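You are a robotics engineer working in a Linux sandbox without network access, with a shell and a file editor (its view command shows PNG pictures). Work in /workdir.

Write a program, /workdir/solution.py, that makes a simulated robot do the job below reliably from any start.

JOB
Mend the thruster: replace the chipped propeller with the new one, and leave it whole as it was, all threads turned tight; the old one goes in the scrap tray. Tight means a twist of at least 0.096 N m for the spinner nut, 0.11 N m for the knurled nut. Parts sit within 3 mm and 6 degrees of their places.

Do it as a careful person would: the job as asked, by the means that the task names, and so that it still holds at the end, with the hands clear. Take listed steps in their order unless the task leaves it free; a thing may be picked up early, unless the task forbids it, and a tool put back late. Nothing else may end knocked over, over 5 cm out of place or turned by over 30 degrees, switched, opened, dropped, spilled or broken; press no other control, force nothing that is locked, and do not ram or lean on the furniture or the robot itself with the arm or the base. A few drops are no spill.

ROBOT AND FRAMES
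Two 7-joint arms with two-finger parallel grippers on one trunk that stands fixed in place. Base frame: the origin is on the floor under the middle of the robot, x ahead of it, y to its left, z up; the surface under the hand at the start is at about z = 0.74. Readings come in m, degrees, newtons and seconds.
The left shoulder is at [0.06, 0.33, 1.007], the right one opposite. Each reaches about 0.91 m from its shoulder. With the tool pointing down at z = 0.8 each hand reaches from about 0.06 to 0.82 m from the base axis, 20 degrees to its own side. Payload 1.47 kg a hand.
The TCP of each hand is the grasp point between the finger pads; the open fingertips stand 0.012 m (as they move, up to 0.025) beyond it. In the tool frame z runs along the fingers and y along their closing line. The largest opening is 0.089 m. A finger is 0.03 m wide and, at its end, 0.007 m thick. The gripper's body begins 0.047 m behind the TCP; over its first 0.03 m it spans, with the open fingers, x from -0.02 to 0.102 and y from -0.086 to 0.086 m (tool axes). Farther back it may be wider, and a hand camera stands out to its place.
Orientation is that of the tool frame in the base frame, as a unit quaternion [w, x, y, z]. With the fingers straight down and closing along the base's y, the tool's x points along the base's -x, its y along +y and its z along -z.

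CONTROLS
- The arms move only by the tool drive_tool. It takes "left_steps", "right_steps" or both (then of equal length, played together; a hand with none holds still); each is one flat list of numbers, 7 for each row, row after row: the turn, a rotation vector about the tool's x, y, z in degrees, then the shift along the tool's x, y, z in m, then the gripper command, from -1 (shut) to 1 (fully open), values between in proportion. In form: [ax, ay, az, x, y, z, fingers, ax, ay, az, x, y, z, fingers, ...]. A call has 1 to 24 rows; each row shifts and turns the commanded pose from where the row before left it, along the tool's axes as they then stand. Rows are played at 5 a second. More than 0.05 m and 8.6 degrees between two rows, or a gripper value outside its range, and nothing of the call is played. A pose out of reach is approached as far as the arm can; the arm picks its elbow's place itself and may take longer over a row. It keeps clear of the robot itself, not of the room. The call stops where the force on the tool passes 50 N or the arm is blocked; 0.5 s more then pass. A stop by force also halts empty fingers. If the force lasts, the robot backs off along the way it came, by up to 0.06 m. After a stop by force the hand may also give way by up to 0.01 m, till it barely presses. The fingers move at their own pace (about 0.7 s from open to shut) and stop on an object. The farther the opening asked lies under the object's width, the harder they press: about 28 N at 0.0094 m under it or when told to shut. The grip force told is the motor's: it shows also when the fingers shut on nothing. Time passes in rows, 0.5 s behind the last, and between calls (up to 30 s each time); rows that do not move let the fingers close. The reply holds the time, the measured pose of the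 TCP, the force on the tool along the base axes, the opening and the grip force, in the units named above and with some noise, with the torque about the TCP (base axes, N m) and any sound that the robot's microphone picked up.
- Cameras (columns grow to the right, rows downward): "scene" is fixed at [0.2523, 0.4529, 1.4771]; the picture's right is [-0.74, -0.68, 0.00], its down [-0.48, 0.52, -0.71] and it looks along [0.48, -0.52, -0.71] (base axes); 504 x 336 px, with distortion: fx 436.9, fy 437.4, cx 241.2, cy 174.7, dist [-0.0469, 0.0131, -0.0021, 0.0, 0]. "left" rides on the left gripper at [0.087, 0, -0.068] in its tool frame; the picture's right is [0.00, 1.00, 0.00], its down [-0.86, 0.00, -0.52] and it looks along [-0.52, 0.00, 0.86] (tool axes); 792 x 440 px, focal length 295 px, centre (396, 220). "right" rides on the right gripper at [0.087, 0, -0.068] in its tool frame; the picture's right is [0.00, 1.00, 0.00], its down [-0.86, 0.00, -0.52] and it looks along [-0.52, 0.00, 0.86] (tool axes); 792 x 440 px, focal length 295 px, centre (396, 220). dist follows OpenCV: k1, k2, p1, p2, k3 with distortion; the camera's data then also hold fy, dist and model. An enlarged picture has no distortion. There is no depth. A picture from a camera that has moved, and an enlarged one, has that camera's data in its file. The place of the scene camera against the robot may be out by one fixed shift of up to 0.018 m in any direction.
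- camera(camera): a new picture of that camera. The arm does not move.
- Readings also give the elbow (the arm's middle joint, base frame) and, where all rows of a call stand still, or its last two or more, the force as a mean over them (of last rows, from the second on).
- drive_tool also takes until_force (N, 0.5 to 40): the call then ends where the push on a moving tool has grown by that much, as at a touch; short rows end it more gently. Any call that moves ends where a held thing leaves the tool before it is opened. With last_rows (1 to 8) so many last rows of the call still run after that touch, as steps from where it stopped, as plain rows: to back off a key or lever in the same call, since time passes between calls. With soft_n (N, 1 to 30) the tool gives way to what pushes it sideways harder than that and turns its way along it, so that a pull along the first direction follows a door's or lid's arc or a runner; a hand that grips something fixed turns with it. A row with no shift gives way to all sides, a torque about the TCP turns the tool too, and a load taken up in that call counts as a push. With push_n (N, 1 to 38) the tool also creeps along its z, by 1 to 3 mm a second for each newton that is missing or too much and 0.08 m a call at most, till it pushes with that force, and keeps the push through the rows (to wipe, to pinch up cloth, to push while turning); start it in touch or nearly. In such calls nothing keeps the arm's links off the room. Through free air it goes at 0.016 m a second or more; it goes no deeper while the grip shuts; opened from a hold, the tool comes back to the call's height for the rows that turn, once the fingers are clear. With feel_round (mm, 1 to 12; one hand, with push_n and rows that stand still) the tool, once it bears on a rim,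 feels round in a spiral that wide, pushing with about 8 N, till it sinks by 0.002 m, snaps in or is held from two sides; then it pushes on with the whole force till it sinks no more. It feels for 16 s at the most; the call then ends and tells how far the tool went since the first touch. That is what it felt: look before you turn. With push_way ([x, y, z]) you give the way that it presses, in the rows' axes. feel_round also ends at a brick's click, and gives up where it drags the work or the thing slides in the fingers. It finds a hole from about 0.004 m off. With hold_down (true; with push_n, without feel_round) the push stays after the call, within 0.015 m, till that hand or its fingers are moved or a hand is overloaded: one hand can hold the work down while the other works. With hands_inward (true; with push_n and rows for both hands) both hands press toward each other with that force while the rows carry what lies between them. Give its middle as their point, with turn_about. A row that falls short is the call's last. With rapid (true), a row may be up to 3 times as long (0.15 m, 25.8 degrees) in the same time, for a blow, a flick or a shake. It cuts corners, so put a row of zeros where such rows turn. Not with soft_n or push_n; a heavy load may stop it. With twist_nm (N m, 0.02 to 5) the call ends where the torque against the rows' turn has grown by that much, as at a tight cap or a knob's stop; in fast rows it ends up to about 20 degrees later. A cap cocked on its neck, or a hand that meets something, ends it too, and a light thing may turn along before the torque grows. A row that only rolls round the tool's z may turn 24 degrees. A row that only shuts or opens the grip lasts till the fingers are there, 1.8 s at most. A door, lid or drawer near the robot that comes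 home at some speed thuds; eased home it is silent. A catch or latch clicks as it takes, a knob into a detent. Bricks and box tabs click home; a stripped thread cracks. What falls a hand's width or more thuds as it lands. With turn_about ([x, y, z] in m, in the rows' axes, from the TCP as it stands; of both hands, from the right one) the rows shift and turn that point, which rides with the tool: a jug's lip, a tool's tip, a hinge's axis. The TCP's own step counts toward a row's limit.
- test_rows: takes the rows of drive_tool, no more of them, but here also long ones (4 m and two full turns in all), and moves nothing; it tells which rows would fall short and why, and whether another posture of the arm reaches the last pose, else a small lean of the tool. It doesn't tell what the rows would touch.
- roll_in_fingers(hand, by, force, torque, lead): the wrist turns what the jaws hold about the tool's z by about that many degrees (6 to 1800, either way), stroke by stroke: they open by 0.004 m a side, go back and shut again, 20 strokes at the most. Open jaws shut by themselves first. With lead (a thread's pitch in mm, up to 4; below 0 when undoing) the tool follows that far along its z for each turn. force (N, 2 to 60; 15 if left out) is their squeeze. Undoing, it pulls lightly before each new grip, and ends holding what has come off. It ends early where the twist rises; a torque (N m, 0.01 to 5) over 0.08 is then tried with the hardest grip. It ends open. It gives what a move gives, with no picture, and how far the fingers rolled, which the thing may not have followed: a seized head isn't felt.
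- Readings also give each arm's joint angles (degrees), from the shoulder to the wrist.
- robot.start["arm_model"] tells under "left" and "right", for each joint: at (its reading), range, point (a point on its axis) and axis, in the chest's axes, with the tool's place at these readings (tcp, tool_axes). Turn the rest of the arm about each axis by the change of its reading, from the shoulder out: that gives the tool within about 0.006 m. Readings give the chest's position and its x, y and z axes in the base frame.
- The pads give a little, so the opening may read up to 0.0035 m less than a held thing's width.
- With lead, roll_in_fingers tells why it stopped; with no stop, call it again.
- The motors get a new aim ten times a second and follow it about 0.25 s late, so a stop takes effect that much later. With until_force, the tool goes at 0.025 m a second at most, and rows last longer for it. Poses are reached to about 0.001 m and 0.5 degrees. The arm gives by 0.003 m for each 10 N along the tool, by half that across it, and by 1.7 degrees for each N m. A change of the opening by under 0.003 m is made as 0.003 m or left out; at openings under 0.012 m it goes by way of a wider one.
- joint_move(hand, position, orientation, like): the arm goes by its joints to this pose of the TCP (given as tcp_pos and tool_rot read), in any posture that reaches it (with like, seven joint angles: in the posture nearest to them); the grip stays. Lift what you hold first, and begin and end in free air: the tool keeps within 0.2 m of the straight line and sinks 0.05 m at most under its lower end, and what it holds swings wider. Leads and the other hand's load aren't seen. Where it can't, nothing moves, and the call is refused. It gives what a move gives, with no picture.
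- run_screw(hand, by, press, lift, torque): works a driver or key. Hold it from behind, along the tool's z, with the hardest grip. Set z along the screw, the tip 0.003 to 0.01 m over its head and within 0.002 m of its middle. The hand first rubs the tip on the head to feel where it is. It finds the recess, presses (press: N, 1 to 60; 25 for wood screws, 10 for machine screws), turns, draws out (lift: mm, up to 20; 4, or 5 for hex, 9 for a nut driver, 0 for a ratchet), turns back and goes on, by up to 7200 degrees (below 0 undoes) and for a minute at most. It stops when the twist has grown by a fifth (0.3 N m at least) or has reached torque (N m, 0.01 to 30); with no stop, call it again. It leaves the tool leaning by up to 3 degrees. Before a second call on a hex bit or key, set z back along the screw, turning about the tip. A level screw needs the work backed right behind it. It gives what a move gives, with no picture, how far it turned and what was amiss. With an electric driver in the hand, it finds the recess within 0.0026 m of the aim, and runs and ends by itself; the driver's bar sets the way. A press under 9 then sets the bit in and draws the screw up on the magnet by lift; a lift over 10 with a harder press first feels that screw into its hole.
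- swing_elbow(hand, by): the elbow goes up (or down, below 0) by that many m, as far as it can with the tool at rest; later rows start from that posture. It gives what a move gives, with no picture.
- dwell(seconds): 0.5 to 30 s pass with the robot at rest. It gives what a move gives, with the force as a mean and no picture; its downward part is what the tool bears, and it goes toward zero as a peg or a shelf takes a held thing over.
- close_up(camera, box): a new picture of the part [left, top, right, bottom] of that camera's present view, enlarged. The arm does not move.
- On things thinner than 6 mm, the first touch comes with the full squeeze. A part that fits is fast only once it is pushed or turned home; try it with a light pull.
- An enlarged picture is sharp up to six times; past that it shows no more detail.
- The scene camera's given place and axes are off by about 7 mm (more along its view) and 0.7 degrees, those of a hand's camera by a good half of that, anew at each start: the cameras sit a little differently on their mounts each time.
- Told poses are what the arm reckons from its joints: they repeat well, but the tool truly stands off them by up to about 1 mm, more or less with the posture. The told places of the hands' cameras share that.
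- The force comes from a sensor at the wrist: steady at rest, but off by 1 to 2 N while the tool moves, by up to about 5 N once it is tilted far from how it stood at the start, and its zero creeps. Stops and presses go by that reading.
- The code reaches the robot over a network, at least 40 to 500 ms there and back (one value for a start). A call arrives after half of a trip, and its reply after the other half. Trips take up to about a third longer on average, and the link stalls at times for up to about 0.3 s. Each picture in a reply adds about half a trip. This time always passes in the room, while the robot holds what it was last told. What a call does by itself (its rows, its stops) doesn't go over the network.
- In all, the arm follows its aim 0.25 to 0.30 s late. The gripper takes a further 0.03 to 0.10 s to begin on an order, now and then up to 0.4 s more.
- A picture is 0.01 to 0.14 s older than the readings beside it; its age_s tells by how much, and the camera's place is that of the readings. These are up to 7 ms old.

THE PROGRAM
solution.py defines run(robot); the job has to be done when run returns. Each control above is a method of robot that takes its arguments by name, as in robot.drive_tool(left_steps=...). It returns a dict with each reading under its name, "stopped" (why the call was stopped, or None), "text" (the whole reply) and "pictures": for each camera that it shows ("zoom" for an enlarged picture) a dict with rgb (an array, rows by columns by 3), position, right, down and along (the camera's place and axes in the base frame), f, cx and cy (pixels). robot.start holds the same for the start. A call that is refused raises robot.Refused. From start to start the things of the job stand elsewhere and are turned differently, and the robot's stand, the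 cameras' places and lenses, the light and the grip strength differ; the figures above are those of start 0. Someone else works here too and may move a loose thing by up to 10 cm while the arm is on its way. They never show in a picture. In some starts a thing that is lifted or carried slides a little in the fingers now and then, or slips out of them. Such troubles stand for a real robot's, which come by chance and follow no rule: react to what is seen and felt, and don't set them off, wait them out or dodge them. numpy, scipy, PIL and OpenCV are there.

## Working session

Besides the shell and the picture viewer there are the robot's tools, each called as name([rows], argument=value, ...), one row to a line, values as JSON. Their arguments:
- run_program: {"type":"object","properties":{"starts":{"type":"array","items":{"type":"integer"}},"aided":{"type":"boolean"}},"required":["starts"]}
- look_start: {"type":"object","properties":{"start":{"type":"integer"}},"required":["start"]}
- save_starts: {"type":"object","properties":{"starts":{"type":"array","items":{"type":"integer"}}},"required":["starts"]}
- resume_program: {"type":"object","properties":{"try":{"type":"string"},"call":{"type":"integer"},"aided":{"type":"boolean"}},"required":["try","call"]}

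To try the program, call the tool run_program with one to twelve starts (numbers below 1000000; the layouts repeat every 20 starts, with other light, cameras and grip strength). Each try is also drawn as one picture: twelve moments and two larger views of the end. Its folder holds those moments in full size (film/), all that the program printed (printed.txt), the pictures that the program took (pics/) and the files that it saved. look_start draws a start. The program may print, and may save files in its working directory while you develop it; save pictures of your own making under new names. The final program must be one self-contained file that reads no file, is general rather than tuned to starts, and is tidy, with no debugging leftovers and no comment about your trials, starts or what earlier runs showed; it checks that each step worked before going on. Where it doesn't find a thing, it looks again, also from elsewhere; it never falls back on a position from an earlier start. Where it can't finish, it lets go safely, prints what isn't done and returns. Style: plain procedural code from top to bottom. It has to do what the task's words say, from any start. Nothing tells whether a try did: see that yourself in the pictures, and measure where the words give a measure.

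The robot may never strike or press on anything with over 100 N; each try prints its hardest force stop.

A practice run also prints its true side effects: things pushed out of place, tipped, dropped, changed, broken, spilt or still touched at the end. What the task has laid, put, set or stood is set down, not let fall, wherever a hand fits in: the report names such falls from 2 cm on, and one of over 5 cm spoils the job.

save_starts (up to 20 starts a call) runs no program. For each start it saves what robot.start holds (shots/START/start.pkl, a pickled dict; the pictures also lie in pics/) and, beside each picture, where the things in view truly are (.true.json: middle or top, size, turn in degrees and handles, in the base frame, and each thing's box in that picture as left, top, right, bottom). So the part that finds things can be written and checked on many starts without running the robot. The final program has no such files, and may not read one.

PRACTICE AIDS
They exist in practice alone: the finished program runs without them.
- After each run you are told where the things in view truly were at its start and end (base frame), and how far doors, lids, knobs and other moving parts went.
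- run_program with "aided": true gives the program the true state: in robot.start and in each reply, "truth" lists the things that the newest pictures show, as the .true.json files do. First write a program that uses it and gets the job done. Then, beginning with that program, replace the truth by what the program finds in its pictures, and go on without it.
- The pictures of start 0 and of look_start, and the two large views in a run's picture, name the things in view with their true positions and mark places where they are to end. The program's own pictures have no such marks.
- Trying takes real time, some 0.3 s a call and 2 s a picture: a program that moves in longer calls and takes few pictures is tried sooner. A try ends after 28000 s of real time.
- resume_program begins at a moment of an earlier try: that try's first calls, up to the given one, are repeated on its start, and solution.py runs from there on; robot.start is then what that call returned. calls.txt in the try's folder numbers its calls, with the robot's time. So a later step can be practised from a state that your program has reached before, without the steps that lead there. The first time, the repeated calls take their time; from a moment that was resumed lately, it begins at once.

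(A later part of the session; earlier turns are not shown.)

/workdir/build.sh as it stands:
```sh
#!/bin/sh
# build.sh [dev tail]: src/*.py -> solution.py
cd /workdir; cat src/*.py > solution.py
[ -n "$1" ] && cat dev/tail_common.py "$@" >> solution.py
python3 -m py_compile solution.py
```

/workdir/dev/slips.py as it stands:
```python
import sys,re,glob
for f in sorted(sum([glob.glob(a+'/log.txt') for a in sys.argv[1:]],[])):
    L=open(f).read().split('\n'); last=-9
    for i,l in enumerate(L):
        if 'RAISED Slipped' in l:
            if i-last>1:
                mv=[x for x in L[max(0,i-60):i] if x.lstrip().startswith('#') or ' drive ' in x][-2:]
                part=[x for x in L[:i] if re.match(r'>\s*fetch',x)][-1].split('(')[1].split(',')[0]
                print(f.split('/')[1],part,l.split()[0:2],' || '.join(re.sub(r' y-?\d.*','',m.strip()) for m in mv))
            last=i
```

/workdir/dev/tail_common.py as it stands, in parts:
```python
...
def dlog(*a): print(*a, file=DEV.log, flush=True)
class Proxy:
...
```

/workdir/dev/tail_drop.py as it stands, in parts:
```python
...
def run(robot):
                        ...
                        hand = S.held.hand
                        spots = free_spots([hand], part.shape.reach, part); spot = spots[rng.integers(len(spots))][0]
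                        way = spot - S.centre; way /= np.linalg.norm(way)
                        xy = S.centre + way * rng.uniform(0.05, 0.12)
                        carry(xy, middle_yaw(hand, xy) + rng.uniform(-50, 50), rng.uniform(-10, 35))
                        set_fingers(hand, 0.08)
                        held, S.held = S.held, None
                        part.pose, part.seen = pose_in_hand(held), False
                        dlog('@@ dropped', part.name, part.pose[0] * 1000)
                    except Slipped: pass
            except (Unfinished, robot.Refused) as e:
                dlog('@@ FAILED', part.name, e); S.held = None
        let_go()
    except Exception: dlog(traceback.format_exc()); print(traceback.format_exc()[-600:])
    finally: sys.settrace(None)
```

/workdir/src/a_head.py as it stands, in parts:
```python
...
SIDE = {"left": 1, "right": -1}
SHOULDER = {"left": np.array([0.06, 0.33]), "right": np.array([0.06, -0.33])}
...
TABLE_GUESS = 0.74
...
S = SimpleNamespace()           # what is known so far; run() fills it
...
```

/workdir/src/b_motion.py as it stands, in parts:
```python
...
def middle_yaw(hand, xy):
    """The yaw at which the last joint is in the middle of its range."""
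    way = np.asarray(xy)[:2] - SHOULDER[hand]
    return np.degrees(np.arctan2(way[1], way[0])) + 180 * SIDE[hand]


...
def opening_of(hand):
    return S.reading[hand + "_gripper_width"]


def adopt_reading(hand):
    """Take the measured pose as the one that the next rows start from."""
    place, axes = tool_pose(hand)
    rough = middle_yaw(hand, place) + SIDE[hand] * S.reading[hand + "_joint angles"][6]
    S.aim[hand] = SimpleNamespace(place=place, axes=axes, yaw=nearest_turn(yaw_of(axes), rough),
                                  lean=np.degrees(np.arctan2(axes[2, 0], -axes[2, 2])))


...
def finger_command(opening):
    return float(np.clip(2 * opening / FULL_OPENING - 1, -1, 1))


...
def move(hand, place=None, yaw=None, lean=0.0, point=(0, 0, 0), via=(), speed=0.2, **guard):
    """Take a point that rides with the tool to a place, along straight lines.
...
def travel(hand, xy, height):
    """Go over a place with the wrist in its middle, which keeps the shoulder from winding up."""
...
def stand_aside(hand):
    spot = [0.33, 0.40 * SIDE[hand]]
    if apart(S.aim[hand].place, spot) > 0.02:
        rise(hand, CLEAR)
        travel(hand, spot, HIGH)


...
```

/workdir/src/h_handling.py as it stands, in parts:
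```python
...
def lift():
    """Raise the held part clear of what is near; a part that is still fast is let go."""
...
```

run_program(starts=[22,27,33,36], aided=true)

```text
start 22: the program ran to its end; ended at 4228 s after 2240 calls; force stops 0; side effects: pc oil tipped; nd nut1 on the floor; pc oil was pushed out of place; picture: runs/013_start22/film.png
truly, at the start (base frame, m): new propeller middle [0.392, 0.172, 0.753], turned 45.0 degrees; propeller nozzle middle [0.485, -0.07, 0.808], turned -90.0 degrees; spinner nut middle [0.485, -0.07, 0.834], turned -90.0 degrees; knurled nut middle [0.485, -0.024, 0.836], turned -90.0 degrees; knurled nut middle [0.485, -0.116, 0.836], turned -90.0 degrees; chipped propeller middle [0.485, -0.07, 0.809], turned -90.0 degrees; scrap top [0.482, -0.203, 0.744], turned 14.0 degrees; scrap tray middle [0.482, -0.203, 0.755], turned 14.0 degrees; blue plug middle [0.481, 0.291, 0.746], turned -179.0 degrees; green plug middle [0.361, 0.281, 0.746], turned -179.0 degrees; cell tester middle [0.441, -0.412, 0.772], turned -76.0 degrees; grease pot middle [0.373, -0.412, 0.763], turned -83.0 degrees; shaft oiler middle [0.305, -0.412, 0.781], turned -97.0 degrees; receiver battery middle [0.509, -0.412, 0.768], turned -104.0 degrees; yellow plug middle [0.301, 0.348, 0.747], turned -179.0 degrees; spares case middle [0.577, -0.412, 0.763], turned -90.0 degrees
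truly, at the end (base frame, m): new propeller middle [0.413, 0.135, 0.753], turned -21.0 degrees; propeller nozzle middle [0.257, 0.002, 0.758], turned -67.0 degrees; spinner nut middle [0.329, 0.068, 0.75], turned 2.0 degrees; knurled nut middle [0.372, -0.158, 0.749], turned -68.0 degrees; knurled nut middle [0.44, 0.712, 0.01], turned 109.0 degrees; chipped propeller middle [0.485, -0.07, 0.809], turned -90.0 degrees; scrap top [0.482, -0.203, 0.744], turned 14.0 degrees; grease pot middle [0.374, -0.412, 0.763], turned -82.0 degrees; cell tester middle [0.441, -0.412, 0.772], turned -76.0 degrees; shaft oiler middle [0.317, -0.455, 0.753], turned 58.0 degrees; yellow plug middle [0.301, 0.348, 0.747], turned -179.0 degrees; red plug middle [0.419, 0.438, 0.747], turned -1.0 degrees; green plug middle [0.361, 0.281, 0.746], turned -179.0 degrees; receiver battery middle [0.509, -0.412, 0.768], turned -104.0 degrees; blue plug middle [0.481, 0.291, 0.746], turned -179.0 degrees; pond caddy middle [0.395, -0.612, 0.755], turned -90.0 degrees

start 27: the program ran to its end; ended at 3078 s after 1599 calls; force stops 0; side effects: nd scrap tipped; nd nut1 on the floor; nd scrap was pushed out of place; nd scrap was dropped, not set down; picture: runs/013_start27/film.png
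truly, at the start (base frame, m): new propeller middle [0.653, 0.247, 0.753], turned -1.0 degrees; propeller nozzle middle [0.535, 0.03, 0.808], turned -90.0 degrees; spinner nut middle [0.535, 0.03, 0.834], turned -90.0 degrees; knurled nut middle [0.535, 0.076, 0.836], turned -90.0 degrees; knurled nut middle [0.535, -0.016, 0.836], turned -90.0 degrees; chipped propeller middle [0.535, 0.03, 0.809], turned -90.0 degrees; scrap top [0.513, -0.102, 0.744], turned 154.0 degrees; scrap tray middle [0.513, -0.102, 0.755], turned 154.0 degrees; cell tester middle [0.491, -0.312, 0.772], turned -76.0 degrees; grease pot middle [0.423, -0.312, 0.763], turned -83.0 degrees; shaft oiler middle [0.355, -0.312, 0.781], turned -97.0 degrees; receiver battery middle [0.559, -0.312, 0.768], turned -104.0 degrees; green plug middle [0.411, 0.381, 0.746], turned -179.0 degrees; spares case middle [0.627, -0.312, 0.763], turned -90.0 degrees; blue plug middle [0.531, 0.391, 0.746], turned -179.0 degrees; yellow plug middle [0.351, 0.448, 0.747], turned -179.0 degrees
truly, at the end (base frame, m): new propeller middle [0.439, 0.167, 0.753], turned -118.0 degrees; propeller nozzle middle [0.383, 0.21, 0.758], turned -20.0 degrees; spinner nut middle [0.747, 0.111, 0.75], turned -36.0 degrees; knurled nut middle [0.488, 0.342, 0.749], turned 69.0 degrees; knurled nut middle [0.251, -0.393, 0.303], turned 56.0 degrees; chipped propeller middle [0.535, 0.03, 0.809], turned -90.0 degrees; scrap top [0.195, -0.396, 0.315], turned 145.0 degrees; shaft oiler middle [0.355, -0.312, 0.781], turned -97.0 degrees; yellow plug middle [0.351, 0.448, 0.747], turned -179.0 degrees; grease pot middle [0.423, -0.312, 0.763], turned -83.0 degrees; green plug middle [0.411, 0.381, 0.746], turned -179.0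 degrees; pond caddy middle [0.446, -0.513, 0.755], turned -90.0 degrees; red plug middle [0.469, 0.538, 0.747], turned -1.0 degrees; blue plug middle [0.531, 0.391, 0.746], turned -179.0 degrees; spares case middle [0.627, -0.312, 0.763], turned -90.0 degrees

start 33: the program ran to its end; ended at 5925 s after 2867 calls; force stops 1, the hardest at 55 N; side effects: nd scrap was pushed out of place; picture: runs/013_start33/film.png
truly, at the start (base frame, m): new propeller middle [0.573, 0.227, 0.753], turned -163.0 degrees; propeller nozzle middle [0.485, 0.03, 0.808], turned -90.0 degrees; spinner nut middle [0.485, 0.03, 0.834], turned -90.0 degrees; knurled nut middle [0.485, 0.076, 0.836], turned -90.0 degrees; knurled nut middle [0.485, -0.016, 0.836], turned -90.0 degrees; chipped propeller middle [0.485, 0.03, 0.809], turned -90.0 degrees; scrap top [0.394, -0.058, 0.744], turned -159.0 degrees; scrap tray middle [0.394, -0.058, 0.755], turned -159.0 degrees; shaft oiler middle [0.305, -0.312, 0.781], turned -97.0 degrees; grease pot middle [0.373, -0.312, 0.763], turned -83.0 degrees; cell tester middle [0.441, -0.312, 0.772], turned -76.0 degrees; receiver battery middle [0.509, -0.312, 0.768], turned -104.0 degrees; green plug middle [0.361, 0.381, 0.746], turned -179.0 degrees; blue plug middle [0.481, 0.391, 0.746], turned -179.0 degrees; spares case middle [0.577, -0.312, 0.763], turned -90.0 degrees; yellow plug middle [0.301, 0.448, 0.747], turned -179.0 degrees
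truly, at the end (base frame, m): new propeller middle [0.407, 0.181, 0.753], turned -75.0 degrees; propeller nozzle middle [0.415, 0.041, 0.758], turned -1.0 degrees; spinner nut middle [0.409, 0.053, 0.75], turned -70.0 degrees; knurled nut middle [0.485, -0.142, 0.749], turned 19.0 degrees; knurled nut middle [0.622, -0.063, 0.75], turned 71.0 degrees; chipped propeller middle [0.485, 0.03, 0.809], turned -99.0 degrees; scrap top [0.605, 0.11, 0.744], turned 98.0 degrees; shaft oiler middle [0.305, -0.312, 0.781], turned -97.0 degrees; grease pot middle [0.373, -0.312, 0.763], turned -83.0 degrees; green plug middle [0.361, 0.381, 0.746], turned -179.0 degrees; yellow plug middle [0.301, 0.448, 0.747], turned -179.0 degrees; cell tester middle [0.441, -0.312, 0.772], turned -76.0 degrees; pond caddy middle [0.395, -0.512, 0.755], turned -90.0 degrees; blue plug middle [0.481, 0.391, 0.746], turned -179.0 degrees; red plug middle [0.419, 0.538, 0.747], turned -1.0 degrees; spares case middle [0.577, -0.312, 0.763], turned -90.0 degrees

start 36: the program ran to its end; ended at 3848 s after 1926 calls; force stops 0; side effects: none; picture: runs/013_start36/film.png
truly, at the start (base frame, m): new propeller middle [0.642, 0.006, 0.753], turned 89.0 degrees; propeller nozzle middle [0.535, -0.07, 0.808], turned -90.0 degrees; spinner nut middle [0.535, -0.07, 0.834], turned -90.0 degrees; knurled nut middle [0.535, -0.024, 0.836], turned -90.0 degrees; knurled nut middle [0.535, -0.116, 0.836], turned -90.0 degrees; chipped propeller middle [0.535, -0.07, 0.809], turned -90.0 degrees; scrap top [0.487, -0.189, 0.744], turned 149.0 degrees; green plug middle [0.411, 0.281, 0.746], turned -179.0 degrees; blue plug middle [0.531, 0.291, 0.746], turned -179.0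 degrees; shaft oiler middle [0.355, -0.412, 0.781], turned -97.0 degrees; grease pot middle [0.423, -0.412, 0.763], turned -83.0 degrees; cell tester middle [0.491, -0.412, 0.772], turned -76.0 degrees; scrap tray middle [0.487, -0.189, 0.755], turned 149.0 degrees; yellow plug middle [0.351, 0.348, 0.747], turned -179.0 degrees; receiver battery middle [0.559, -0.412, 0.768], turned -104.0 degrees; leaflet middle [0.811, -0.039, 0.873], turned -95.0 degrees
truly, at the end (base frame, m): new propeller middle [0.457, 0.08, 0.753], turned 94.0 degrees; propeller nozzle middle [0.604, -0.07, 0.769], turned 50.0 degrees; spinner nut middle [0.43, -0.289, 0.752], turned -57.0 degrees; knurled nut middle [0.42, -0.072, 0.749], turned 163.0 degrees; knurled nut middle [0.38, 0.069, 0.749], turned -52.0 degrees; chipped propeller middle [0.535, -0.07, 0.809], turned -90.0 degrees; scrap top [0.49, -0.195, 0.744], turned 152.0 degrees; shaft oiler middle [0.355, -0.412, 0.781], turned -97.0 degrees; grease pot middle [0.423, -0.412, 0.763], turned -83.0 degrees; yellow plug middle [0.351, 0.348, 0.747], turned -179.0 degrees; cell tester middle [0.491, -0.412, 0.772], turned -76.0 degrees; red plug middle [0.469, 0.438, 0.747], turned -1.0 degrees; green plug middle [0.411, 0.281, 0.746], turned -179.0 degrees; receiver battery middle [0.559, -0.412, 0.768], turned -104.0 degrees; blue plug middle [0.531, 0.291, 0.746], turned -179.0 degrees; pond caddy middle [0.445, -0.612, 0.755], turned -90.0 degrees
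```

```bash
cd /workdir; for s in 22 27 33 36; do echo "== $s"; grep -E '^@@|Traceback' runs/013_start$s/log.txt | cut -c4-70 | sed 's/dropped/D/; s/recovered.* in/ok/; s/  */ /g' | tr '\n' ';'; echo; done; python3 dev/slips.py 'runs/013*' | cut -c1-200
```

```text
== 22
D new propeller [ 438.9 -112.4 872.7];ok 244 s;D new propeller [409.3 -70. 855.6];ok 241 s;D new propeller [411.5 21.3 797.1];ok 32 s;D knurled nut [ 449.5 -125.5 869.8];ok 404 s;D knurled nut [ 432.6 -129.3 866.1];ok 325 s;D knurled nut [443.6 -11.8 871. ];FAILED knurled nut the knurled nut was not found;D nozzle [392. -93.4 879.9];FAILED nozzle there is no room to turn the nozzle up;D spinner nut [429.1 -48.7 870.7];FAILED spinner nut the spinner nut could not be picked up;
== 27
D new propeller [500.3 75.6 874.2];ok 241 s;D new propeller [461.9 7.5 878. ];ok 37 s;D new propeller [487. 95.3 872.8];ok 206 s;D knurled nut [488.6 -40.7 869.9];FAILED knurled nut the knurled nut could not be set down;D nozzle [472.8 104. 888. ];ok 34 s;D nozzle [435.1 20.8 858.2];ok 86 s;D spinner nut [439.7 12.7 811.1];ok 623 s;D spinner nut [463.5 37.6 850.3];FAILED spinner nut the spinner nut could not be picked up;
== 33
D new propeller [474.5 95.9 873.2];ok 120 s;D new propeller [432.9 43.2 874.2];ok 42 s;D new propeller [465.8 -56.8 874.9];ok 87 s;D knurled nut [408.3 35.2 854.4];ok 281 s;D knurled nut [471.1 -21.5 872.3];FAILED knurled nut the knurled nut was not found;D nozzle [419.5 54.3 889. ];FAILED nozzle the nozzle was not found;D spinner nut [434.2 71.9 870.9];FAILED spinner nut the spinner nut could not be picked up;
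== 36
D new propeller [477.8 7.1 875.7];ok 198 s;D new propeller [442.2 -44.5 799.2];ok 39 s;D new propeller [490.9 -9.6 875.4];ok 85 s;D knurled nut [ 478.3 -156.7 867.8];ok 302 s;D knurled nut [451.4 -71.9 855.7];FAILED knurled nut the knurled nut could not be picked up;D nozzle [ 462.3 -117. 883.5];FAILED nozzle there is no room to turn the nozzle up;D spinner nut [ 425. -112.6 807. ];ok 334 s;D spinner nut [499. 5.5 870.2];ok 373 s;D spinner nut [ 504.3 -166. 872.5];ok 731 s;
013_start22 knurled nut ['<', 'set_down'] #806 1502.6 drive r n2 [ 373.3 -131.8  817.8] || #807 1503.8 drive r n5 [ 367.1 -127.7  812.5]
013_start27 new propeller ['<', 'set_down'] #510  890.5 drive l n9 [432.2 159.9 822. ] || #511  892.2 drive l n2 [456.3 178.  825.1]
013_start27 spinner nut ['<', 'lift'] #1121 2098.9 drive l n1 [441.1 325.8 779.9] || #1122 2100.2 drive l n9 [441.4 325.6 787.9]
013_start27 spinner nut ['<', 'lift'] #1203 2248.0 drive l n1 [453.6 -47.9 780. ] || #1204 2249.3 drive l n9 [451.7 -47.2 791. ]
013_start27 spinner nut ['<', 'set_down'] #1223 2290.0 drive l n1 [459.9 -43.9 823.1] || #1224 2293.9 drive l n11 [641.9  60.5 822.9]
013_start27 spinner nut ['<', 'set_down'] #1263 2367.5 drive l n3 [652.2  84.4 825. ] || #1264 2369.1 drive l n5 [652.4  83.3 825.8]
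013_start33 spinner nut ['<', 'set_down'] #2100 4308.9 drive l n4 [603.   38.2 817.2] || #2101 4312.0 drive l n12 [552.2 -55.7 925.4]
013_start36 spinner nut ['<', 'lift'] #1377 2817.4 drive r n1 [486.6 100.8 778. ] || #1378 2818.8 drive r n9 [486.   99.4 788.1]
013_start36 spinner nut ['<', 'set_down'] #1894 3788.2 drive r n3 [ 654.  -143.6  824.1] || #1895 3788.9 drive r n1 [ 652.5 -143.2  824.8]
```

```bash
cd /workdir && cat > dev/tr.py <<'EOF'
import sys,re
# tr.py run k [max]: short trace after the k-th own drop (or 'tA-B' for a time window)
L=open(sys.argv[1]+'/log.txt').read().split('\n'); sel=sys.argv[2]; mx=int(sys.argv[3]) if len(sys.argv)>3 else 30
k=0; on=False; out=[]; t=0; fails=0; last=None; n=0
num=lambda s:' '.join('%.0f'%float(x) for x in re.findall(r'-?\d+\.?\d*',s))
for l in L:
    m=re.search(r'#(\d+) +(\d+\.\d) ',l)
    if m: n,t=int(m[1]),float(m[2])
    if sel[0]=='t': a,b=map(float,sel[1:].split('-')); on=a<=t<=b
    elif l.startswith('@@ dropped'):
        k+=1; on=k==int(sel)
    if not on: continue
    s=None
    if l.startswith('@@'): s=l
    elif re.match(r'< *examine',l):
        if last is None: last=l
    elif re.match(r'< *inspect',l):
        m=re.search(r'share (\S+) (?:at (\[.*?\]) tilt (\S+))?',last or ''); e=re.search(r'err (\[.*?\]) true tilt (\S+)',last or '')
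        ok='True' in l.split('TRUE')[0]
        if m and (ok or (e and max(abs(float(x)) for x in num(e[1]).split())<15)):
            s='%s%s %s t%.0f'%('SEEN ' if ok else 'unseen ',m[1],num(m[2]),float(m[3]))+(' err %s t%s'%(num(e[1]),e[2]) if e else '')
        else: fails+=1
        last=None
    elif re.match(r'< *roomiest',l):
        m=re.search(r'(\[.*?\]) wrist (\S+) lean (\S+) w (\S+) cost (\S+) crowd (\S+) rough (\w)',l); out.append('   g %s wr%s l%s w%s c%s%s'%(num(m[1]),m[2],m[3],m[4],m[6],' R' if m[7]=='T' else '')); continue
    elif re.match(r'< *(grasp|set_down|put_on|screw_down|is_seated)',l) or re.match(r'< *lift.*(False|RAISED)',l):
        s=re.sub(r' cpu.*','',l[1:].strip()).replace('-> ','')+' #%d'%n
        if out and out[-1].startswith('   g'): out[-1]+=' '+s; continue
    if s:
        if fails: s='(%d x no) '%fails+s; fails=0
        out.append(s)
    if sel[0]!='t' and l.startswith(('@@ rec','@@ FAIL')): break
print('\n'.join(out[:mx]))
EOF
python3 dev/tr.py runs/013_start27 4; echo; python3 dev/tr.py runs/013_start22 4;echo; python3 dev/tr.py runs/013_start22 5; echo; python3 dev/tr.py runs/013_start22 1
```

```text
@@ dropped knurled nut [488.6 -40.7 869.9]
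unseen 0.34 485 -57 757 t126 err -1 11 3 t90
(1 x no) SEEN 0.70 486 -68 756 t90 err 0 0 2 t90
   g 481 -78 778 wr31 l55 w26.9 c0.67 R grasp True #609
   g 421 63 766 wr20 l60 w28.5 c0.00
   g 424 52 772 wr-124 l0 w28.5 c0.52 set_down False height 44.7 #617
   g 422 -27 772 wr44 l0 w28.5 c0.00 set_down False height 44.7 #623
   g 432 -178 772 wr44 l0 w28.5 c0.00 set_down False height 44.5 #626
   g 407 142 772 wr0 l0 w28.5 c0.00 set_down False height 45.0 #631
   g 396 -91 772 wr29 l0 w28.5 c0.00 set_down False height 44.4 #634
@@ FAILED knurled nut the knurled nut could not be set down

@@ dropped knurled nut [ 449.5 -125.5  869.8]
(10 x no) SEEN 0.69 266 -74 750 t90 err -0 0 -0 t90
   g 266 -74 765 wr-51 l0 w21.8 c0.03 grasp True #665
   g 371 -58 765 wr20 l60 w20.3 c0.00
   g 371 -58 765 wr20 l0 w20.3 c0.54 set_down True #674
SEEN 0.73 371 -58 750 t90 err -0 0 -0 t90
   g 364 -70 766 wr20 l60 w21.8 c0.00 grasp True #690
   g 366 12 763 wr58 l-30 w20.3 c0.01 set_down False height 44.7 #698
   g 364 -58 763 wr73 l-30 w20.3 c0.00 set_down False height 40.5 #702
   g 363 -156 763 wr58 l-30 w20.3 c0.01 set_down True #709
SEEN 0.81 361 -176 750 t1 err -1 -0 1 t0
   g 361 -176 769 wr0 l0 w22.0 c0.00 grasp True #727
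@@ recovered knurled nut in 404 s

@@ dropped knurled nut [ 432.6 -129.3  866.1]
(1 x no) SEEN 0.74 412 -56 750 t90 err -0 -0 -0 t90
   g 408 -58 769 wr-15 l30 w22.0 c0.05 R grasp True #774
   g 329 68 765 wr35 l60 w19.2 c0.02
   g 336 70 768 wr-45 l0 w19.2 c0.00 set_down True #784
SEEN 0.73 333 70 750 t90 err -0 -0 -0 t90
   g 336 56 771 wr47 l60 w21.8 c0.02 grasp True #801
   g 361 -125 763 wr87 l-30 w20.3 c0.05 set_down RAISED Slipped() #807
(1 x no) SEEN 0.74 273 -180 750 t90 err 0 -1 -0 t90
   g 273 -180 765 wr74 l0 w21.8 c0.04 grasp True #844
   g 329 68 765 wr35 l60 w20.6 c0.02
   g 329 68 765 wr35 l0 w20.6 c0.00 set_down True #853
SEEN 0.73 330 69 750 t89 err -0 -0 -0 t90
   g 330 62 766 wr35 l60 w21.8 c0.01 grasp True #869
   g 351 -160 756 wr102 l-30 w20.6 c0.00 set_down True #879
SEEN 0.80 361 -172 750 t1 err -0 -0 1 t0
   g 361 -172 769 wr0 l0 w22.0 c0.00 grasp True #894
@@ recovered knurled nut in 325 s

@@ dropped new propeller [ 438.9 -112.4  872.7]
(2 x no) SEEN 0.59 307 -131 753 t123 err -1 0 0 t123
   g 307 -131 765 wr-27 l0 w37.8 c0.00 grasp True #254
   g 350 -16 765 wr35 l60 w36.0 c0.00
   g 350 -16 765 wr-145 l0 w36.0 c0.00 set_down True #263
SEEN 0.60 352 -16 753 t123 err -0 0 0 t123
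   g 349 -28 766 wr29 l60 w37.6 c0.00 grasp True #279
   g 363 -24 766 wr29 l-30 w34.7 c0.00 set_down True #288
SEEN 0.71 359 -30 753 t0 err 0 0 0 t0
   g 359 -30 780 wr0 l0 w14.8 c0.00 grasp True #304
@@ recovered new propeller in 244 s
```

```bash
cd /workdir && cat > dev/calls.sh <<'EOF'
#!/bin/sh
# calls.sh run a b [width]
awk -v a=$2 -v b=$3 '$1 ~ /^#[0-9]+$/ {n=substr($1,2)+0; if(n>=a&&n<=b)print}' $1/log.txt | sed 's/stops so far[^|]*|//; s/(right hand)//; s/(left hand)//; s/the force on the tool changed.*/touch/; s/  */ /g; s/ drive//' | cut -c1-${4:-190}
EOF
chmod +x dev/calls.sh; dev/calls.sh runs/013_start22 690 709 230
```

```text
 #690 1278.5 r n1 [363.4 -68.9 766. ] y-119.2 l60.0 r-0.3 F [-0.3, 0.2, 0.2] Mz -0.06 w 0.0203 28.0 q [ 122 -92 -118 166 7 -53 -109] 
 #691 1281.2 r n9 [364. -69.6 805.1] y-119.1 l60.0 r-0.2 F [-0.3, 0.0, -0.2] Mz -0.08 w 0.0203 27.4 q [ 122 -86 -108 170 16 -53 -105] 
 #692 1282.1 r n1 [364.1 -69.4 809.4] y-119.2 l60.0 r-0.3 F [-0.2, -0.3, -0.4] Mz -0.04 w 0.0203 27.3 q [ 122 -86 -107 170 16 -53 -104] 
 #693 1285.3 r n9 [373.9 -51.3 817.3] y-119.5 l0.1 r-0.1 F [-0.3, 0.0, -0.5] Mz 0.0 w 0.0203 27.3 q [ 172 -60 -102 110 116 -70 -146] 
 #694 1286.5 r n2 [374.7 -23.5 817.3] y-116.7 l0.2 r-0.1 F [-0.1, -0.5, -0.7] Mz -0.01 w 0.0203 28.2 q [ 175 -77 -90 106 102 -86 -143] right hand out of reach, approached as far as the arm can: row 2 (row 2: joint 1 at its end (1 
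 #695 1288.0 r n3 [374.6 -25.4 817.1] y-82.5 l0.1 r-0.2 F [0.3, 0.0, -0.6] Mz 0.0 w 0.0203 27.3 q [ 175 -85 -86 106 97 -93 -176] right hand out of reach, approached as far as the arm can: row 3 (row 3: joint 1, 6, 7 at its end (1 
 #696 1289.2 r n6 [374.5 -25.3 816.9] y-82.6 l-0.1 r0.2 F [-0.2, -0.1, -0.8] Mz 0.01 w 0.0203 27.6 q [ 175 -83 -87 106 97 -91 -175] right hand out of reach, approached as far as the arm can: row 2 (row 2: joint 1, 7 at its end (1 
 #697 1290.3 r n10 [374.4 -25.3 816.8] y-82.6 l-0.1 r0.2 F [-0.3, -0.2, -0.8] Mz 0.01 w 0.0203 28.0 q [ 175 -83 -87 106 97 -91 -175] right hand out of reach, approached as far as the arm can: row 2 (row 2: joint 1, 7 at its end (1
 #698 1291.5 r n6 [373.5 -26.9 817. ] y-82.6 l-0.5 r-0.0 F [-0.1, -0.2, -0.3] Mz 0.01 w 0.0203 28.3 q [ 176 -84 -86 106 97 -93 -175] right hand out of reach, approached as far as the arm can: row 2 (row 2: joint 1, 7 at its end (1
 #699 1293.1 r n4 [373. -27.9 818.7] y-82.1 l-0.5 r0.1 F [0.0, -0.1, -0.4] Mz 0.01 w 0.0203 27.9 q [ 175 -86 -84 107 95 -95 -175] right hand out of reach, approached as far as the arm can: row 2 (row 2: joint 1, 6, 7 at its end (1
 #700 1294.3 r n6 [371.7 -28.9 818.9] y-82.1 l-0.5 r0.1 F [-0.1, -0.2, -0.8] Mz 0.01 w 0.0203 28.1 q [ 175 -86 -84 107 96 -95 -175] right hand out of reach, approached as far as the arm can: row 2 (row 2: joint 1, 6, 7 at its end 
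 #701 1296.4 r n12 [368. -39. 811.9] y-79.9 l-3.5 r0.8 F [-0.1, -0.2, -0.7] Mz 0.0 w 0.0203 27.8 q [ 175 -84 -87 109 96 -95 -175] right hand out of reach, approached as far as the arm can: row 7 (row 7: joint 1, 6, 7 at its end (1
 #702 1297.6 r n6 [366.8 -39.8 812.1] y-79.9 l-3.8 r0.1 F [-0.1, -0.3, -0.5] Mz 0.0 w 0.0203 27.9 q [ 175 -85 -87 109 96 -95 -176] right hand out of reach, approached as far as the arm can: row 2 (row 2: joint 1, 6, 7 at its end (
 #703 1299.3 r n2 [366.7 -41.4 823. ] y-80.4 l0.1 r0.2 F [-0.2, -0.2, -0.7] Mz 0.01 w 0.0203 28.1 q [ 172 -86 -83 112 96 -95 -175] 
 #704 1301.1 r n5 [ 361. -164.6 817.2] y-92.4 l0.3 r0.4 F [0.3, -0.4, -0.7] Mz 0.0 w 0.0203 28.3 q [ 147 -71 -87 132 106 -79 -170] 
 #705 1302.9 r n5 [ 361.9 -157. 807.8] y-92.5 l-28.9 r-0.1 F [-0.3, -0.5, -0.3] Mz 0.05 w 0.0203 27.4 q [ 175 -67 -107 112 112 -95 -168] 
 #706 1305.2 r n7 [ 361.2 -157.3 779. ] y-92.5 l-28.7 r-0.1 F [-0.1, -0.1, -0.5] Mz 0.04 w 0.0203 28.4 q [ 175 -72 -108 112 108 -95 -166] 
 #707 1307.3 r n12 [ 361.2 -157.5 769.5] y-92.5 l-28.8 r-0.1 F [-0.3, 0.0, 0.2] Mz 0.04 w 0.0203 28.0 q [ 176 -73 -109 112 107 -94 -166] STOP 7 : touch
 #708 1308.5 r n1 [ 361.3 -157.6 769.5] y-92.5 l-28.7 r-0.1 F [-0.4, -0.4, -0.2] Mz 0.05 w 0.0325 0.1 q [ 176 -73 -109 112 107 -94 -166] 
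 #709 1309.6 r n9 [ 361.4 -156.7 776.5] y-92.4 l-28.2 r0.1 F [-0.1, -0.2, -0.6] Mz 0.02 w 0.0325 0.0 q [ 175 -72 -108 112 107 -94 -166] right hand out of reach, approached as far as the arm can: row 2 (row 2: joint 1, 6 at its end
```

```bash
cd /workdir && dev/calls.sh runs/013_start22 684 690 130; cat > /tmp/t.py <<'EOF'
import re,glob,numpy as np
rows=[]
for f in glob.glob('/workdir/runs/01[23]*/log.txt'):
    for l in open(f):
        m=re.search(r'#(\d+) +\S+ drive (\w) n1 \[(.*?)\] y(\S+) l(\S+) .* w (\S+) (\S+) q \[(.*?)\]',l)
        if m and (float(m[5])>40 or float(m[5])<-25) :
            s=1 if m[2]=='l' else -1; p=np.array(m[3].split(),float)/1000; d=p[:2]-[.06,.33*s]
            wr=(float(m[4])-np.degrees(np.arctan2(d[1],d[0]))-180+180)%360-180
            rows.append((float(m[5])>0,round(np.hypot(*d),2),round(wr*s),m[2],round(float(m[5])),re.sub(' +',' ',m[8])))
for r in sorted(rows)[::2]: print(*r[1:],end=' | ')
EOF
python3 /tmp/t.py
```

```text
 #684 1263.5 r n2 [347.7 -99.6 889.8] y106.6 l-0.1 r-0.2 F [-0.2, 0.1, -0.6] Mz 0.0 w 0.0336 0.1 q [ 6 -16 32 144 11 49 103] 
 #685 1265.5 r n6 [ 347.5 -100. 889.7] y-118.6 l0.1 r-0.1 F [-0.1, -0.2, -0.6] Mz 0.0 w 0.0336 0.0 q [ 23 -14 15 144 5 49 -27] 
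 #686 1268.2 r n9 [347. -99.7 889.6] y-118.4 l60.2 r0.1 F [-0.2, -0.4, 0.1] Mz -0.04 w 0.0336 0.1 q [101 -68 -77 179 34 -35 -94] 
 #687 1273.2 r n21 [348.5 -99.5 785.5] y-118.5 l60.1 r0.2 F [-0.4, -0.3, -0.2] Mz -0.05 w 0.0336 0.1 q [ 112 -86 -116 173 9 -48 -1
 #689 1277.4 r n11 [363.5 -68.9 765.8] y-119.2 l60.0 r-0.3 F [-0.3, -0.1, -0.4] Mz -0.06 w 0.0336 0.0 q [ 122 -92 -118 166 7 -53 -
 #690 1278.5 r n1 [363.4 -68.9 766. ] y-119.2 l60.0 r-0.3 F [-0.3, 0.2, 0.2] Mz -0.06 w 0.0203 28.0 q [ 122 -92 -118 166 7 -53 -10
0.32 -88 r -27  9 2 2 153 -43 41 -39 | 0.35 -58 r -29  176 -73 -109 112 107 -94 -166 | 0.4 15 l -29  19 29 -24 115 17 69 -1 | 0.41 -73 l -30  97 38 -60 130 9 46 -68 | 0.43 -29 r -30  174 -68 -105 104 -62 100 17 | 0.43 -29 r -30  175 -65 -107 104 -60 98 16 | 0.46 -73 r -30  49 26 0 118 -32 55 -39 | 0.48 0 r -30 22 41 3 91 -1 77 1 | 0.48 0 r -29 14 42 13 91 -8 78 6 | 0.5 0 r -30  48 39 -34 81 16 96 -12 | 0.5 0 r -29 14 35 14 81 -6 94 4 | 0.52 -43 r -30  42 50 -37 89 10 73 -45 | 0.58 -15 r -30  40 70 33 45 -33 102 -1 | 0.59 -29 r -30  64 68 -23 45 7 96 -30 | 0.4 -27 r 60  93 -100 -122 156 -132 27 10 | 0.4 -20 r 60  122 -86 -107 170 16 -53 -104 | 0.42 -29 r 60  123 -90 -98 163 39 -40 -128 | 0.44 0 r 60  74 51 -25 156 -1 -82 22 | 0.45 0 r 59  -40 55 66 154 -175 50 120 | 0.46 -27 l 60  128 -91 -108 154 23 -41 -118 | 0.46 47 r 55  78 20 -19 140 -99 42 156 | 0.47 -48 r 60  27 16 10 140 97 51 -152 | 0.48 -47 r 55  17 22 -1 137 101 48 -153 | 0.48 -35 r 60  167 -24 -124 142 116 30 -167 | 0.48 -31 r 60  50 14 -17 144 124 48 -156 | 0.48 -21 r 60  139 -72 -109 156 8 -46 -85 | 0.48 -18 r 60  42 11 -6 147 146 42 -165 | 0.49 -31 r 55  23 19 -2 140 124 41 -158 | 0.5 46 l 55  64 24 -4 133 -101 45 152 | 0.55 -1 r 60  58 46 -9 138 -3 -64 7 | 0.56 36 r 60  53 30 1 126 -118 46 156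 | 0.58 -35 r 59  -2 34 20 120 114 35 -157 | 0.61 -37 r 60  11 36 7 115 112 41 -151 | 0.61 -36 r 59  12 36 -5 115 116 44 -148 | 0.61 -34 r 59  -33 41 48 115 106 16 -156 | 0.64 -36 l 59  -34 58 64 108 86 1 -150 | 0.67 -15 l 55 -26 68 60 114 23 -33 -78 | 0.68 15 l 55  57 59 -41 112 0 -29 44 | 
```

```bash
cd /workdir && python3 dev/tr.py runs/013_start22 8 14; echo; python3 dev/tr.py runs/013_start27 7 34;echo; python3 dev/tr.py runs/013_start36 5 14; echo; python3 dev/tr.py runs/013_start33 5 14
```

```text
@@ dropped spinner nut [429.1 -48.7 870.7]
(10 x no) SEEN 0.67 507 39 749 t89 err -0 0 -1 t89
   g 510 32 765 wr46 l0 w23.9 c0.01 R grasp False #1920
SEEN 0.70 507 39 749 t88 err -0 0 -1 t89
   g 502 34 775 wr7 l0 w20.0 c0.16 grasp True #1936
   g 329 68 766 wr35 l59 w19.2 c0.04
   g 329 61 776 wr36 l0 w19.2 c0.00 set_down True #1943
SEEN 0.71 329 68 750 t90 err -0 -1 -0 t89
   g 329 68 766 wr35 l0 w20.0 c0.00 grasp True #1958
   g 350 89 765 wr20 l60 w19.2 c0.51
   g 350 90 768 wr20 l0 w19.2 c0.38 set_down True #1965
SEEN 0.68 351 90 749 t89 err -0 -0 -1 t89
   g 351 91 765 wr-60 l0 w25.4 c0.00 R grasp True #1979
   g 329 68 765 wr35 l59 w24.1 c0.04

@@ dropped spinner nut [439.7  12.7 811.1]
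(1 x no) SEEN 0.66 402 33 751 t90 err 0 0 1 t89
   g 396 30 777 wr66 l0 w20.0 c0.17 grasp False #865
(1 x no) SEEN 0.66 321 -16 751 t91 err 0 -0 1 t89
   g 327 -13 767 wr80 l0 w20.0 c0.01 grasp True #903
   g 652 63 766 wr-35 l60 w19.2 c0.12
   g 649 69 769 wr145 l0 w19.2 c0.02 set_down True #912
SEEN 0.72 652 64 751 t90 err -0 0 1 t89
   g 648 70 773 wr-35 l0 w20.0 c0.05 grasp True #928
   g 652 63 766 wr-35 l60 w19.2 c0.12
   g 649 69 774 wr-35 l0 w19.2 c0.05 set_down True #935
SEEN 0.72 652 62 751 t90 err -0 -0 1 t89
   g 648 68 772 wr-35 l0 w20.0 c0.05 grasp True #951
   g 652 63 766 wr-35 l60 w19.2 c0.12
   g 648 70 775 wr-35 l0 w19.2 c0.02 set_down True #958
SEEN 0.72 652 64 751 t90 err -1 1 1 t89
   g 649 70 772 wr-35 l0 w20.0 c0.06 grasp True #974
   g 652 63 766 wr-35 l60 w19.2 c0.12
   g 649 69 774 wr-35 l0 w19.2 c0.06 set_down True #981
SEEN 0.72 652 63 751 t90 err -0 1 1 t89
   g 648 69 772 wr-35 l0 w20.0 c0.05 grasp True #997
   g 652 63 766 wr-35 l60 w19.2 c0.12
   g 648 69 774 wr-35 l0 w19.2 c0.05 set_down True #1004
SEEN 0.72 653 63 751 t90 err -0 0 1 t89
   g 649 69 772 wr-35 l0 w20.0 c0.06 grasp True #1020
   g 652 63 766 wr-35 l60 w19.2 c0.12
   g 649 69 774 wr-35 l0 w19.2 c0.06 set_down True #1027
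SEEN 0.73 652 62 751 t90 err -0 0 1 t89
   g 648 68 772 wr-35 l0 w20.0 c0.05 grasp True #1043
   g 652 63 766 wr-35 l60 w19.2 c0.12
   g 648 69 774 wr-35 l0 w19.2 c0.05 set_down True #1050
SEEN 0.70 652 63 752 t88 err -0 1 2 t88
   g 648 69 773 wr-35 l0 w20.0 c0.05 grasp True #1066
   g 652 63 767 wr-35 l59 w19.5 c0.12

@@ dropped knurled nut [451.4 -71.9 855.7]
(1 x no) SEEN 0.77 424 -94 748 t179 err -1 1 -1 t180
   g 424 -94 765 wr117 l0 w21.9 c0.00 grasp True #608
   g 379 68 767 wr35 l60 w21.8 c0.03
   g 379 68 767 wr35 l0 w21.8 c0.00 set_down True #617
SEEN 0.76 380 68 748 t180 err -1 -0 -1 t180
   g 380 68 765 wr-6 l0 w21.9 c0.00 grasp True #631
   g 379 68 767 wr35 l60 w21.8 c0.03
   g 379 68 768 wr35 l0 w21.8 c0.00 set_down True #640
SEEN 0.74 379 68 748 t178 err -1 0 -1 t180
   g 379 68 765 wr-6 l0 w22.3 c0.00 grasp True #654
   g 379 68 767 wr35 l60 w21.8 c0.03
   g 379 69 768 wr35 l0 w21.8 c0.00 set_down True #663
SEEN 0.74 379 69 748 t179 err -1 -0 -1 t180

@@ dropped knurled nut [471.1 -21.5 872.3]
(2 x no) SEEN 0.65 411 -13 755 t88 err 1 1 1 t90
   g 392 -12 777 wr-47 l55 w26.0 c0.67 R grasp False #552
unseen 0.42 422 -24 753 t23 err 3 2 -1 t90
(1 x no) unseen 0.46 422 -24 753 t23 err 3 2 -1 t90
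(1 x no) unseen 0.45 421 -24 753 t23 err 2 2 -1 t90
(2 x no) unseen 0.37 414 -23 758 t53 err -5 3 4 t90
(41 x no) @@ FAILED knurled nut the knurled nut was not found
```

```bash
cd /workdir
cat > dev/tail_x.py <<'EOF'
def run(robot):
    R = Proxy(robot)
    S.robot, S.reading, S.table, S.held, S.tray = R, robot.start, TABLE_GUESS, None, None
    S.aim = {}; S.fingers = {hand: finger_command(opening_of(hand)) for hand in SIDE}
    for hand in SIDE: adopt_reading(hand)
    hand = 'right'; way = np.array([np.cos(.6), np.sin(.6)])
    for d in (0.33, 0.38, 0.43, 0.5, 0.6, 0.69):
        xy = SHOULDER[hand] + d * way
        for lean in (40, -30):
            out = []
            for w in (-120, -90, -60, -30, 0, 30, 60, 90, 120):
                stand_aside('left'); travel(hand, xy, 0.15)
                move(hand, yaw=middle_yaw(hand, xy) + w)
                why = move(hand, lean=lean)
                q = np.round(S.reading[hand + '_joint angles']).astype(int); e = S.reading[hand + '_elbow'][2]
                move(hand, lean=0)
                q3 = S.reading[hand + '_joint angles'][2]
                out.append('%d:%s%d,%d,%d,%d e%.0f b%.0f' % (w, '!' if why else '', q[2], q[3], q[5], q[6], e * 100, q3))
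            dlog('@@', d, lean, ' | '.join(out))
EOF
./build.sh dev/tail_x.py
```

```text
(no output)
```

run_program(starts=[3], aided=true)

```text
start 3: the program ran to its end; ended at 699 s after 432 calls; force stops 0; side effects: none; picture: runs/014_start3/film.png
truly, at the start (base frame, m): new propeller middle [0.582, 0.063, 0.753], turned -25.0 degrees; propeller nozzle middle [0.485, -0.02, 0.808], turned -90.0 degrees; spinner nut middle [0.485, -0.02, 0.834], turned -90.0 degrees; knurled nut middle [0.485, 0.026, 0.836], turned -90.0 degrees; knurled nut middle [0.485, -0.066, 0.836], turned -90.0 degrees; chipped propeller middle [0.485, -0.02, 0.809], turned -90.0 degrees; scrap top [0.476, -0.142, 0.744], turned -6.0 degrees; scrap tray middle [0.476, -0.142, 0.755], turned -6.0 degrees; shaft oiler middle [0.305, -0.362, 0.781], turned -97.0 degrees; grease pot middle [0.373, -0.363, 0.763], turned -83.0 degrees; cell tester middle [0.441, -0.363, 0.772], turned -76.0 degrees; receiver battery middle [0.509, -0.363, 0.768], turned -104.0 degrees; green plug middle [0.361, 0.331, 0.746], turned -179.0 degrees
truly, at the end (base frame, m): new propeller middle [0.582, 0.063, 0.753], turned -25.0 degrees; propeller nozzle middle [0.485, -0.02, 0.808], turned -90.0 degrees; spinner nut middle [0.485, -0.02, 0.834], turned -90.0 degrees; knurled nut middle [0.485, 0.026, 0.836], turned -90.0 degrees; knurled nut middle [0.485, -0.066, 0.836], turned -90.0 degrees; chipped propeller middle [0.485, -0.02, 0.809], turned -90.0 degrees; scrap top [0.476, -0.142, 0.744], turned -6.0 degrees; leaflet middle [0.745, -0.058, 0.873], turned -88.0 degrees; scrap tray middle [0.476, -0.142, 0.755], turned -6.0 degrees; yellow plug middle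 [0.301, 0.398, 0.747], turned -179.0 degrees; green plug middle [0.361, 0.331, 0.746], turned -179.0 degrees; red plug middle [0.419, 0.488, 0.747], turned -1.0 degrees; blue plug middle [0.481, 0.341, 0.746], turned -179.0 degrees; spares case middle [0.577, -0.362, 0.763], turned -90.0 degrees
```

```bash
cd /workdir && grep '^@@' runs/014*/log.txt
```

```text
@@ 0.33 40 -120:42,130,81,152 e130 b22 | -90:49,146,62,128 e130 b17 | -60:47,164,36,97 e126 b12 | -30:-10,173,29,96 e127 b-38 | 0:-46,175,14,61 e124 b-51 | 30:-34,178,11,-60 e125 b-2 | 60:-42,163,37,-101 e127 b-6 | 90:-40,146,63,-130 e130 b-11 | 120:-36,130,80,-151 e130 b-16
@@ 0.33 -30 -120:-2,160,46,76 e129 b22 | -90:-3,147,61,54 e130 b16 | -60:-2,136,72,35 e130 b10 | -30:1,128,79,18 e130 b4 | 0:0,125,81,0 e130 b0 | 30:3,128,79,-17 e130 b-3 | 60:4,136,72,-34 e130 b-8 | 90:6,147,60,-54 e130 b-12 | 120:5,160,45,-78 e129 b-18
@@ 0.38 40 -120:27,120,84,152 e128 b17 | -90:31,136,67,134 e130 b13 | -60:36,153,40,112 e130 b9 | -30:42,168,5,71 e128 b2 | 0:1,175,-12,0 e130 b1 | 30:-38,168,6,-76 e128 b0 | 60:-27,152,43,-114 e130 b-1 | 90:-20,136,67,-134 e130 b-2 | 120:-18,120,83,-150 e128 b-7
@@ 0.38 -30 -120:-3,151,42,76 e130 b15 | -90:-4,138,60,54 e130 b10 | -60:0,126,73,36 e130 b8 | -30:3,117,80,19 e129 b2 | 0:0,114,84,0 e128 b1 | 30:3,117,81,-18 e129 b-1 | 60:7,126,73,-36 e130 b-1 | 90:8,138,60,-55 e130 b-6 | 120:8,151,42,-77 e130 b-10
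@@ 0.43 40 -120:7,109,84,147 e127 b4 | -90:14,126,68,133 e129 b7 | -60:21,143,46,117 e130 b8 | -30:25,153,15,100 e130 b4 | 0:-1,166,-14,-3 e131 b5 | 30:-14,153,17,-103 e130 b5 | 60:-7,143,46,-117 e130 b7 | 90:-1,126,68,-132 e129 b7 | 120:-2,109,84,-146 e127 b2
@@ 0.43 -30 -120:-1,142,42,77 e130 b9 | -90:3,129,60,57 e130 b10 | -60:6,115,74,39 e128 b10 | -30:9,105,84,22 e127 b10 | 0:10,101,88,3 e126 b11 | 30:12,105,85,-16 e127 b11 | 60:16,115,76,-35 e128 b12 | 90:19,128,61,-56 e130 b13 | 120:22,142,41,-78 e130 b12
@@ 0.5 40 -120:-3,90,88,141 e123 b0 | -90:2,111,70,128 e127 b4 | -60:6,129,47,115 e129 b7 | -30:7,139,20,102 e130 b10 | 0:12,152,-12,-2 e130 b12 | 30:19,139,20,-102 e130 b16 | 60:23,129,44,-113 e129 b20 | 90:22,112,65,-123 e127 b19 | 120:25,91,85,-134 e123 b23
@@ 0.5 -30 -120:4,128,42,80 e129 b3 | -90:4,114,62,60 e128 b3 | -60:7,98,78,43 e125 b6 | -30:9,85,90,24 e123 b8 | 0:10,79,95,4 e121 b12 | 30:12,84,92,-17 e123 b15 | 60:13,97,81,-37 e125 b16 | 90:18,113,65,-56 e128 b20 | 120:21,127,45,-78 e129 b23
@@ 0.6 40 -120:-17,49,100,128 e112 b-8 | -90:-16,86,71,116 e121 b-4 | -60:-15,108,45,104 e125 b1 | -30:-18,121,17,89 e127 b5 | 0:-2,131,-7,14 e127 b13 | 30:49,124,9,-72 e126 b15 | 60:42,110,38,-94 e125 b20 | 90:39,87,66,-107 e120 b25 | 120:37,50,98,-121 e112 b31
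@@ 0.6 -30 -120:2,106,46,87 e126 b-9 | -90:3,87,69,67 e122 b-6 | -60:7,63,90,49 e117 b-1 | -30:8,22,115,29 e107 b10 | 0:!9,25,114,2 e108 b10 | 30:6,20,116,-26 e106 b11 | 60:8,65,89,-44 e118 b17 | 90:13,88,70,-62 e123 b23 | 120:15,106,48,-81 e126 b26
@@ 0.69 40 -120:!-17,21,95,120 e106 b-9 | -90:-21,46,82,104 e111 b-5 | -60:-21,85,47,92 e120 b-0 | -30:-21,102,18,70 e123 b5 | 0:3,110,1,12 e124 b10 | 30:40,104,13,-47 e122 b16 | 60:44,86,42,-79 e118 b20 | 90:40,47,80,-98 e110 b24 | 120:!28,26,94,-118 e108 b20
@@ 0.69 -30 -120:-5,79,55,92 e120 b-17 | -90:2,46,83,75 e112 b-14 | -60:!-2,23,94,57 e107 b-2 | -30:!2,21,95,30 e106 b3 | 0:!5,24,94,1 e107 b5 | 30:!8,27,92,-28 e108 b6 | 60:!6,20,96,-56 e106 b10 | 90:3,46,84,-74 e112 b16 | 120:9,78,57,-90 e120 b21
```

```bash
cd /workdir && dev/calls.sh runs/013_start27 606 617 130; echo; grep -A3 -E '^< *grasp -> True' runs/013_start36/log.txt | grep '#' | sed 's/.* F \(\[[^]]*\]\).* w \([0-9.]*\).*/\1\2/' | head -30 | tr '\n' ' '
```

```text
 #606 1077.5 r n19 [ 466. -107.3 801.5] y-118.3 l54.9 r0.0 F [0.3, 0.1, -0.6] Mz 0.03 w 0.0387 0.1 q [ 17 11 1 145 119 40 -155] 
 #608 1081.6 r n11 [481.9 -77.9 777.7] y-118.2 l54.8 r-0.1 F [0.1, -0.3, -0.4] Mz 0.02 w 0.0387 0.2 q [ 22 19 -2 139 124 41 -158] 
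 #609 1087.3 r n1 [481.8 -78. 777.9] y-118.2 l54.8 r0.2 F [-0.3, 0.1, 0.9] Mz 0.04 w 0.0285 26.0 q [ 23 19 -2 140 124 41 -158] 
 #610 1089.8 r n9 [481.9 -78. 816.8] y-118.3 l54.9 r-0.1 F [0.6, -0.2, -1.3] Mz 0.05 w 0.0232 25.8 q [ 23 12 -1 141 120 37 -151] 
 #611 1091.3 r n4 [481.2 -77.9 886.5] y-118.2 l54.8 r0.0 F [0.2, 0.0, -1.3] Mz 0.02 w 0.0232 26.2 q [ 23 0 0 143 108 32 -136] 
 #612 1094.5 r n8 [492.2 -58.5 890.7] y-118.4 l-0.1 r0.1 F [0.0, -0.3, -1.5] Mz 0.0 w 0.0232 25.5 q [ 30 12 2 115 -1 53 -29] 
 #613 1096.6 r n7 [422.2 75.2 819.8] y-102.7 l-0.1 r-0.4 F [-2.2, -0.5, -1.0] Mz -0.17 w 0.0253 26.0 q [ 40 25 9 110 -5 46 -26] 
 #614 1098.6 r n7 [423.2 74.6 820.7] y102.5 l0.0 r-0.2 F [0.2, -0.3, -1.0] Mz 0.0 w 0.0232 25.7 q [ 65 26 -18 110 11 46 118] 
 #615 1100.3 r n1 [423.7 52.4 821.9] y102.7 l0.0 r-0.2 F [0.1, -0.4, -1.0] Mz 0.0 w 0.0232 25.5 q [ 64 23 -19 114 10 45 117] 
 #616 1102.5 r n7 [424.1 52.6 796.5] y102.6 l0.0 r0.0 F [0.4, -0.2, 0.1] Mz -0.01 w 0.0232 25.7 q [ 63 26 -18 114 12 42 116] STOP 
 #617 1103.8 r n3 [423.4 52.1 821.5] y102.7 l0.0 r-0.2 F [0.3, -0.7, -1.2] Mz -0.01 w 0.0232 25.8 q [ 64 23 -18 114 10 44 117] 

[-0.3, 0.4, -0.5]0.0148 [-0.1, 0.4, -0.5]0.0148 [-0.2, 0.2, -0.4]0.0359 [-0.3, 0.2, -0.4]0.0359 [-0.7, 0.6, -0.7]0.0348 [-0.6, 0.4, -0.8]0.0348 [-0.3, 0.5, -0.5]0.0141 [-0.2, 0.5, -0.6]0.0141 [0.0, 0.1, -0.3]0.0144 [-0.2, 0.1, -0.3]0.0144 [-0.4, 0.1, -0.1]0.0148 [-0.3, 0.0, -0.2]0.0148 [-0.5, 0.3, 0.1]0.0218 [-0.4, 0.1, 0.2]0.0218 [-0.6, 0.4, 0.0]0.0218 [-0.6, 0.6, 0.0]0.0218 [-0.4, 0.5, 0.3]0.0204 [-0.5, 0.4, 0.4]0.0204 [-0.7, 1.0, -0.4]0.0204 [-0.8, 1.0, -0.3]0.0204 [-0.4, 0.7, 0.4]0.0215 [-0.3, 0.8, 0.0]0.0215 [-0.5, 0.5, 0.1]0.0218 [-0.3, 0.6, 0.5]0.0218 [-0.7, 0.6, -0.1]0.0218 [-0.5, 0.5, -0.2]0.0218 [-0.6, 0.5, -0.2]0.0218 [-0.7, 0.5,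 0.0]0.0218 [-0.7, 0.5, 0.1]0.0218 [-0.8, 0.3, 0.0]0.0218 
```

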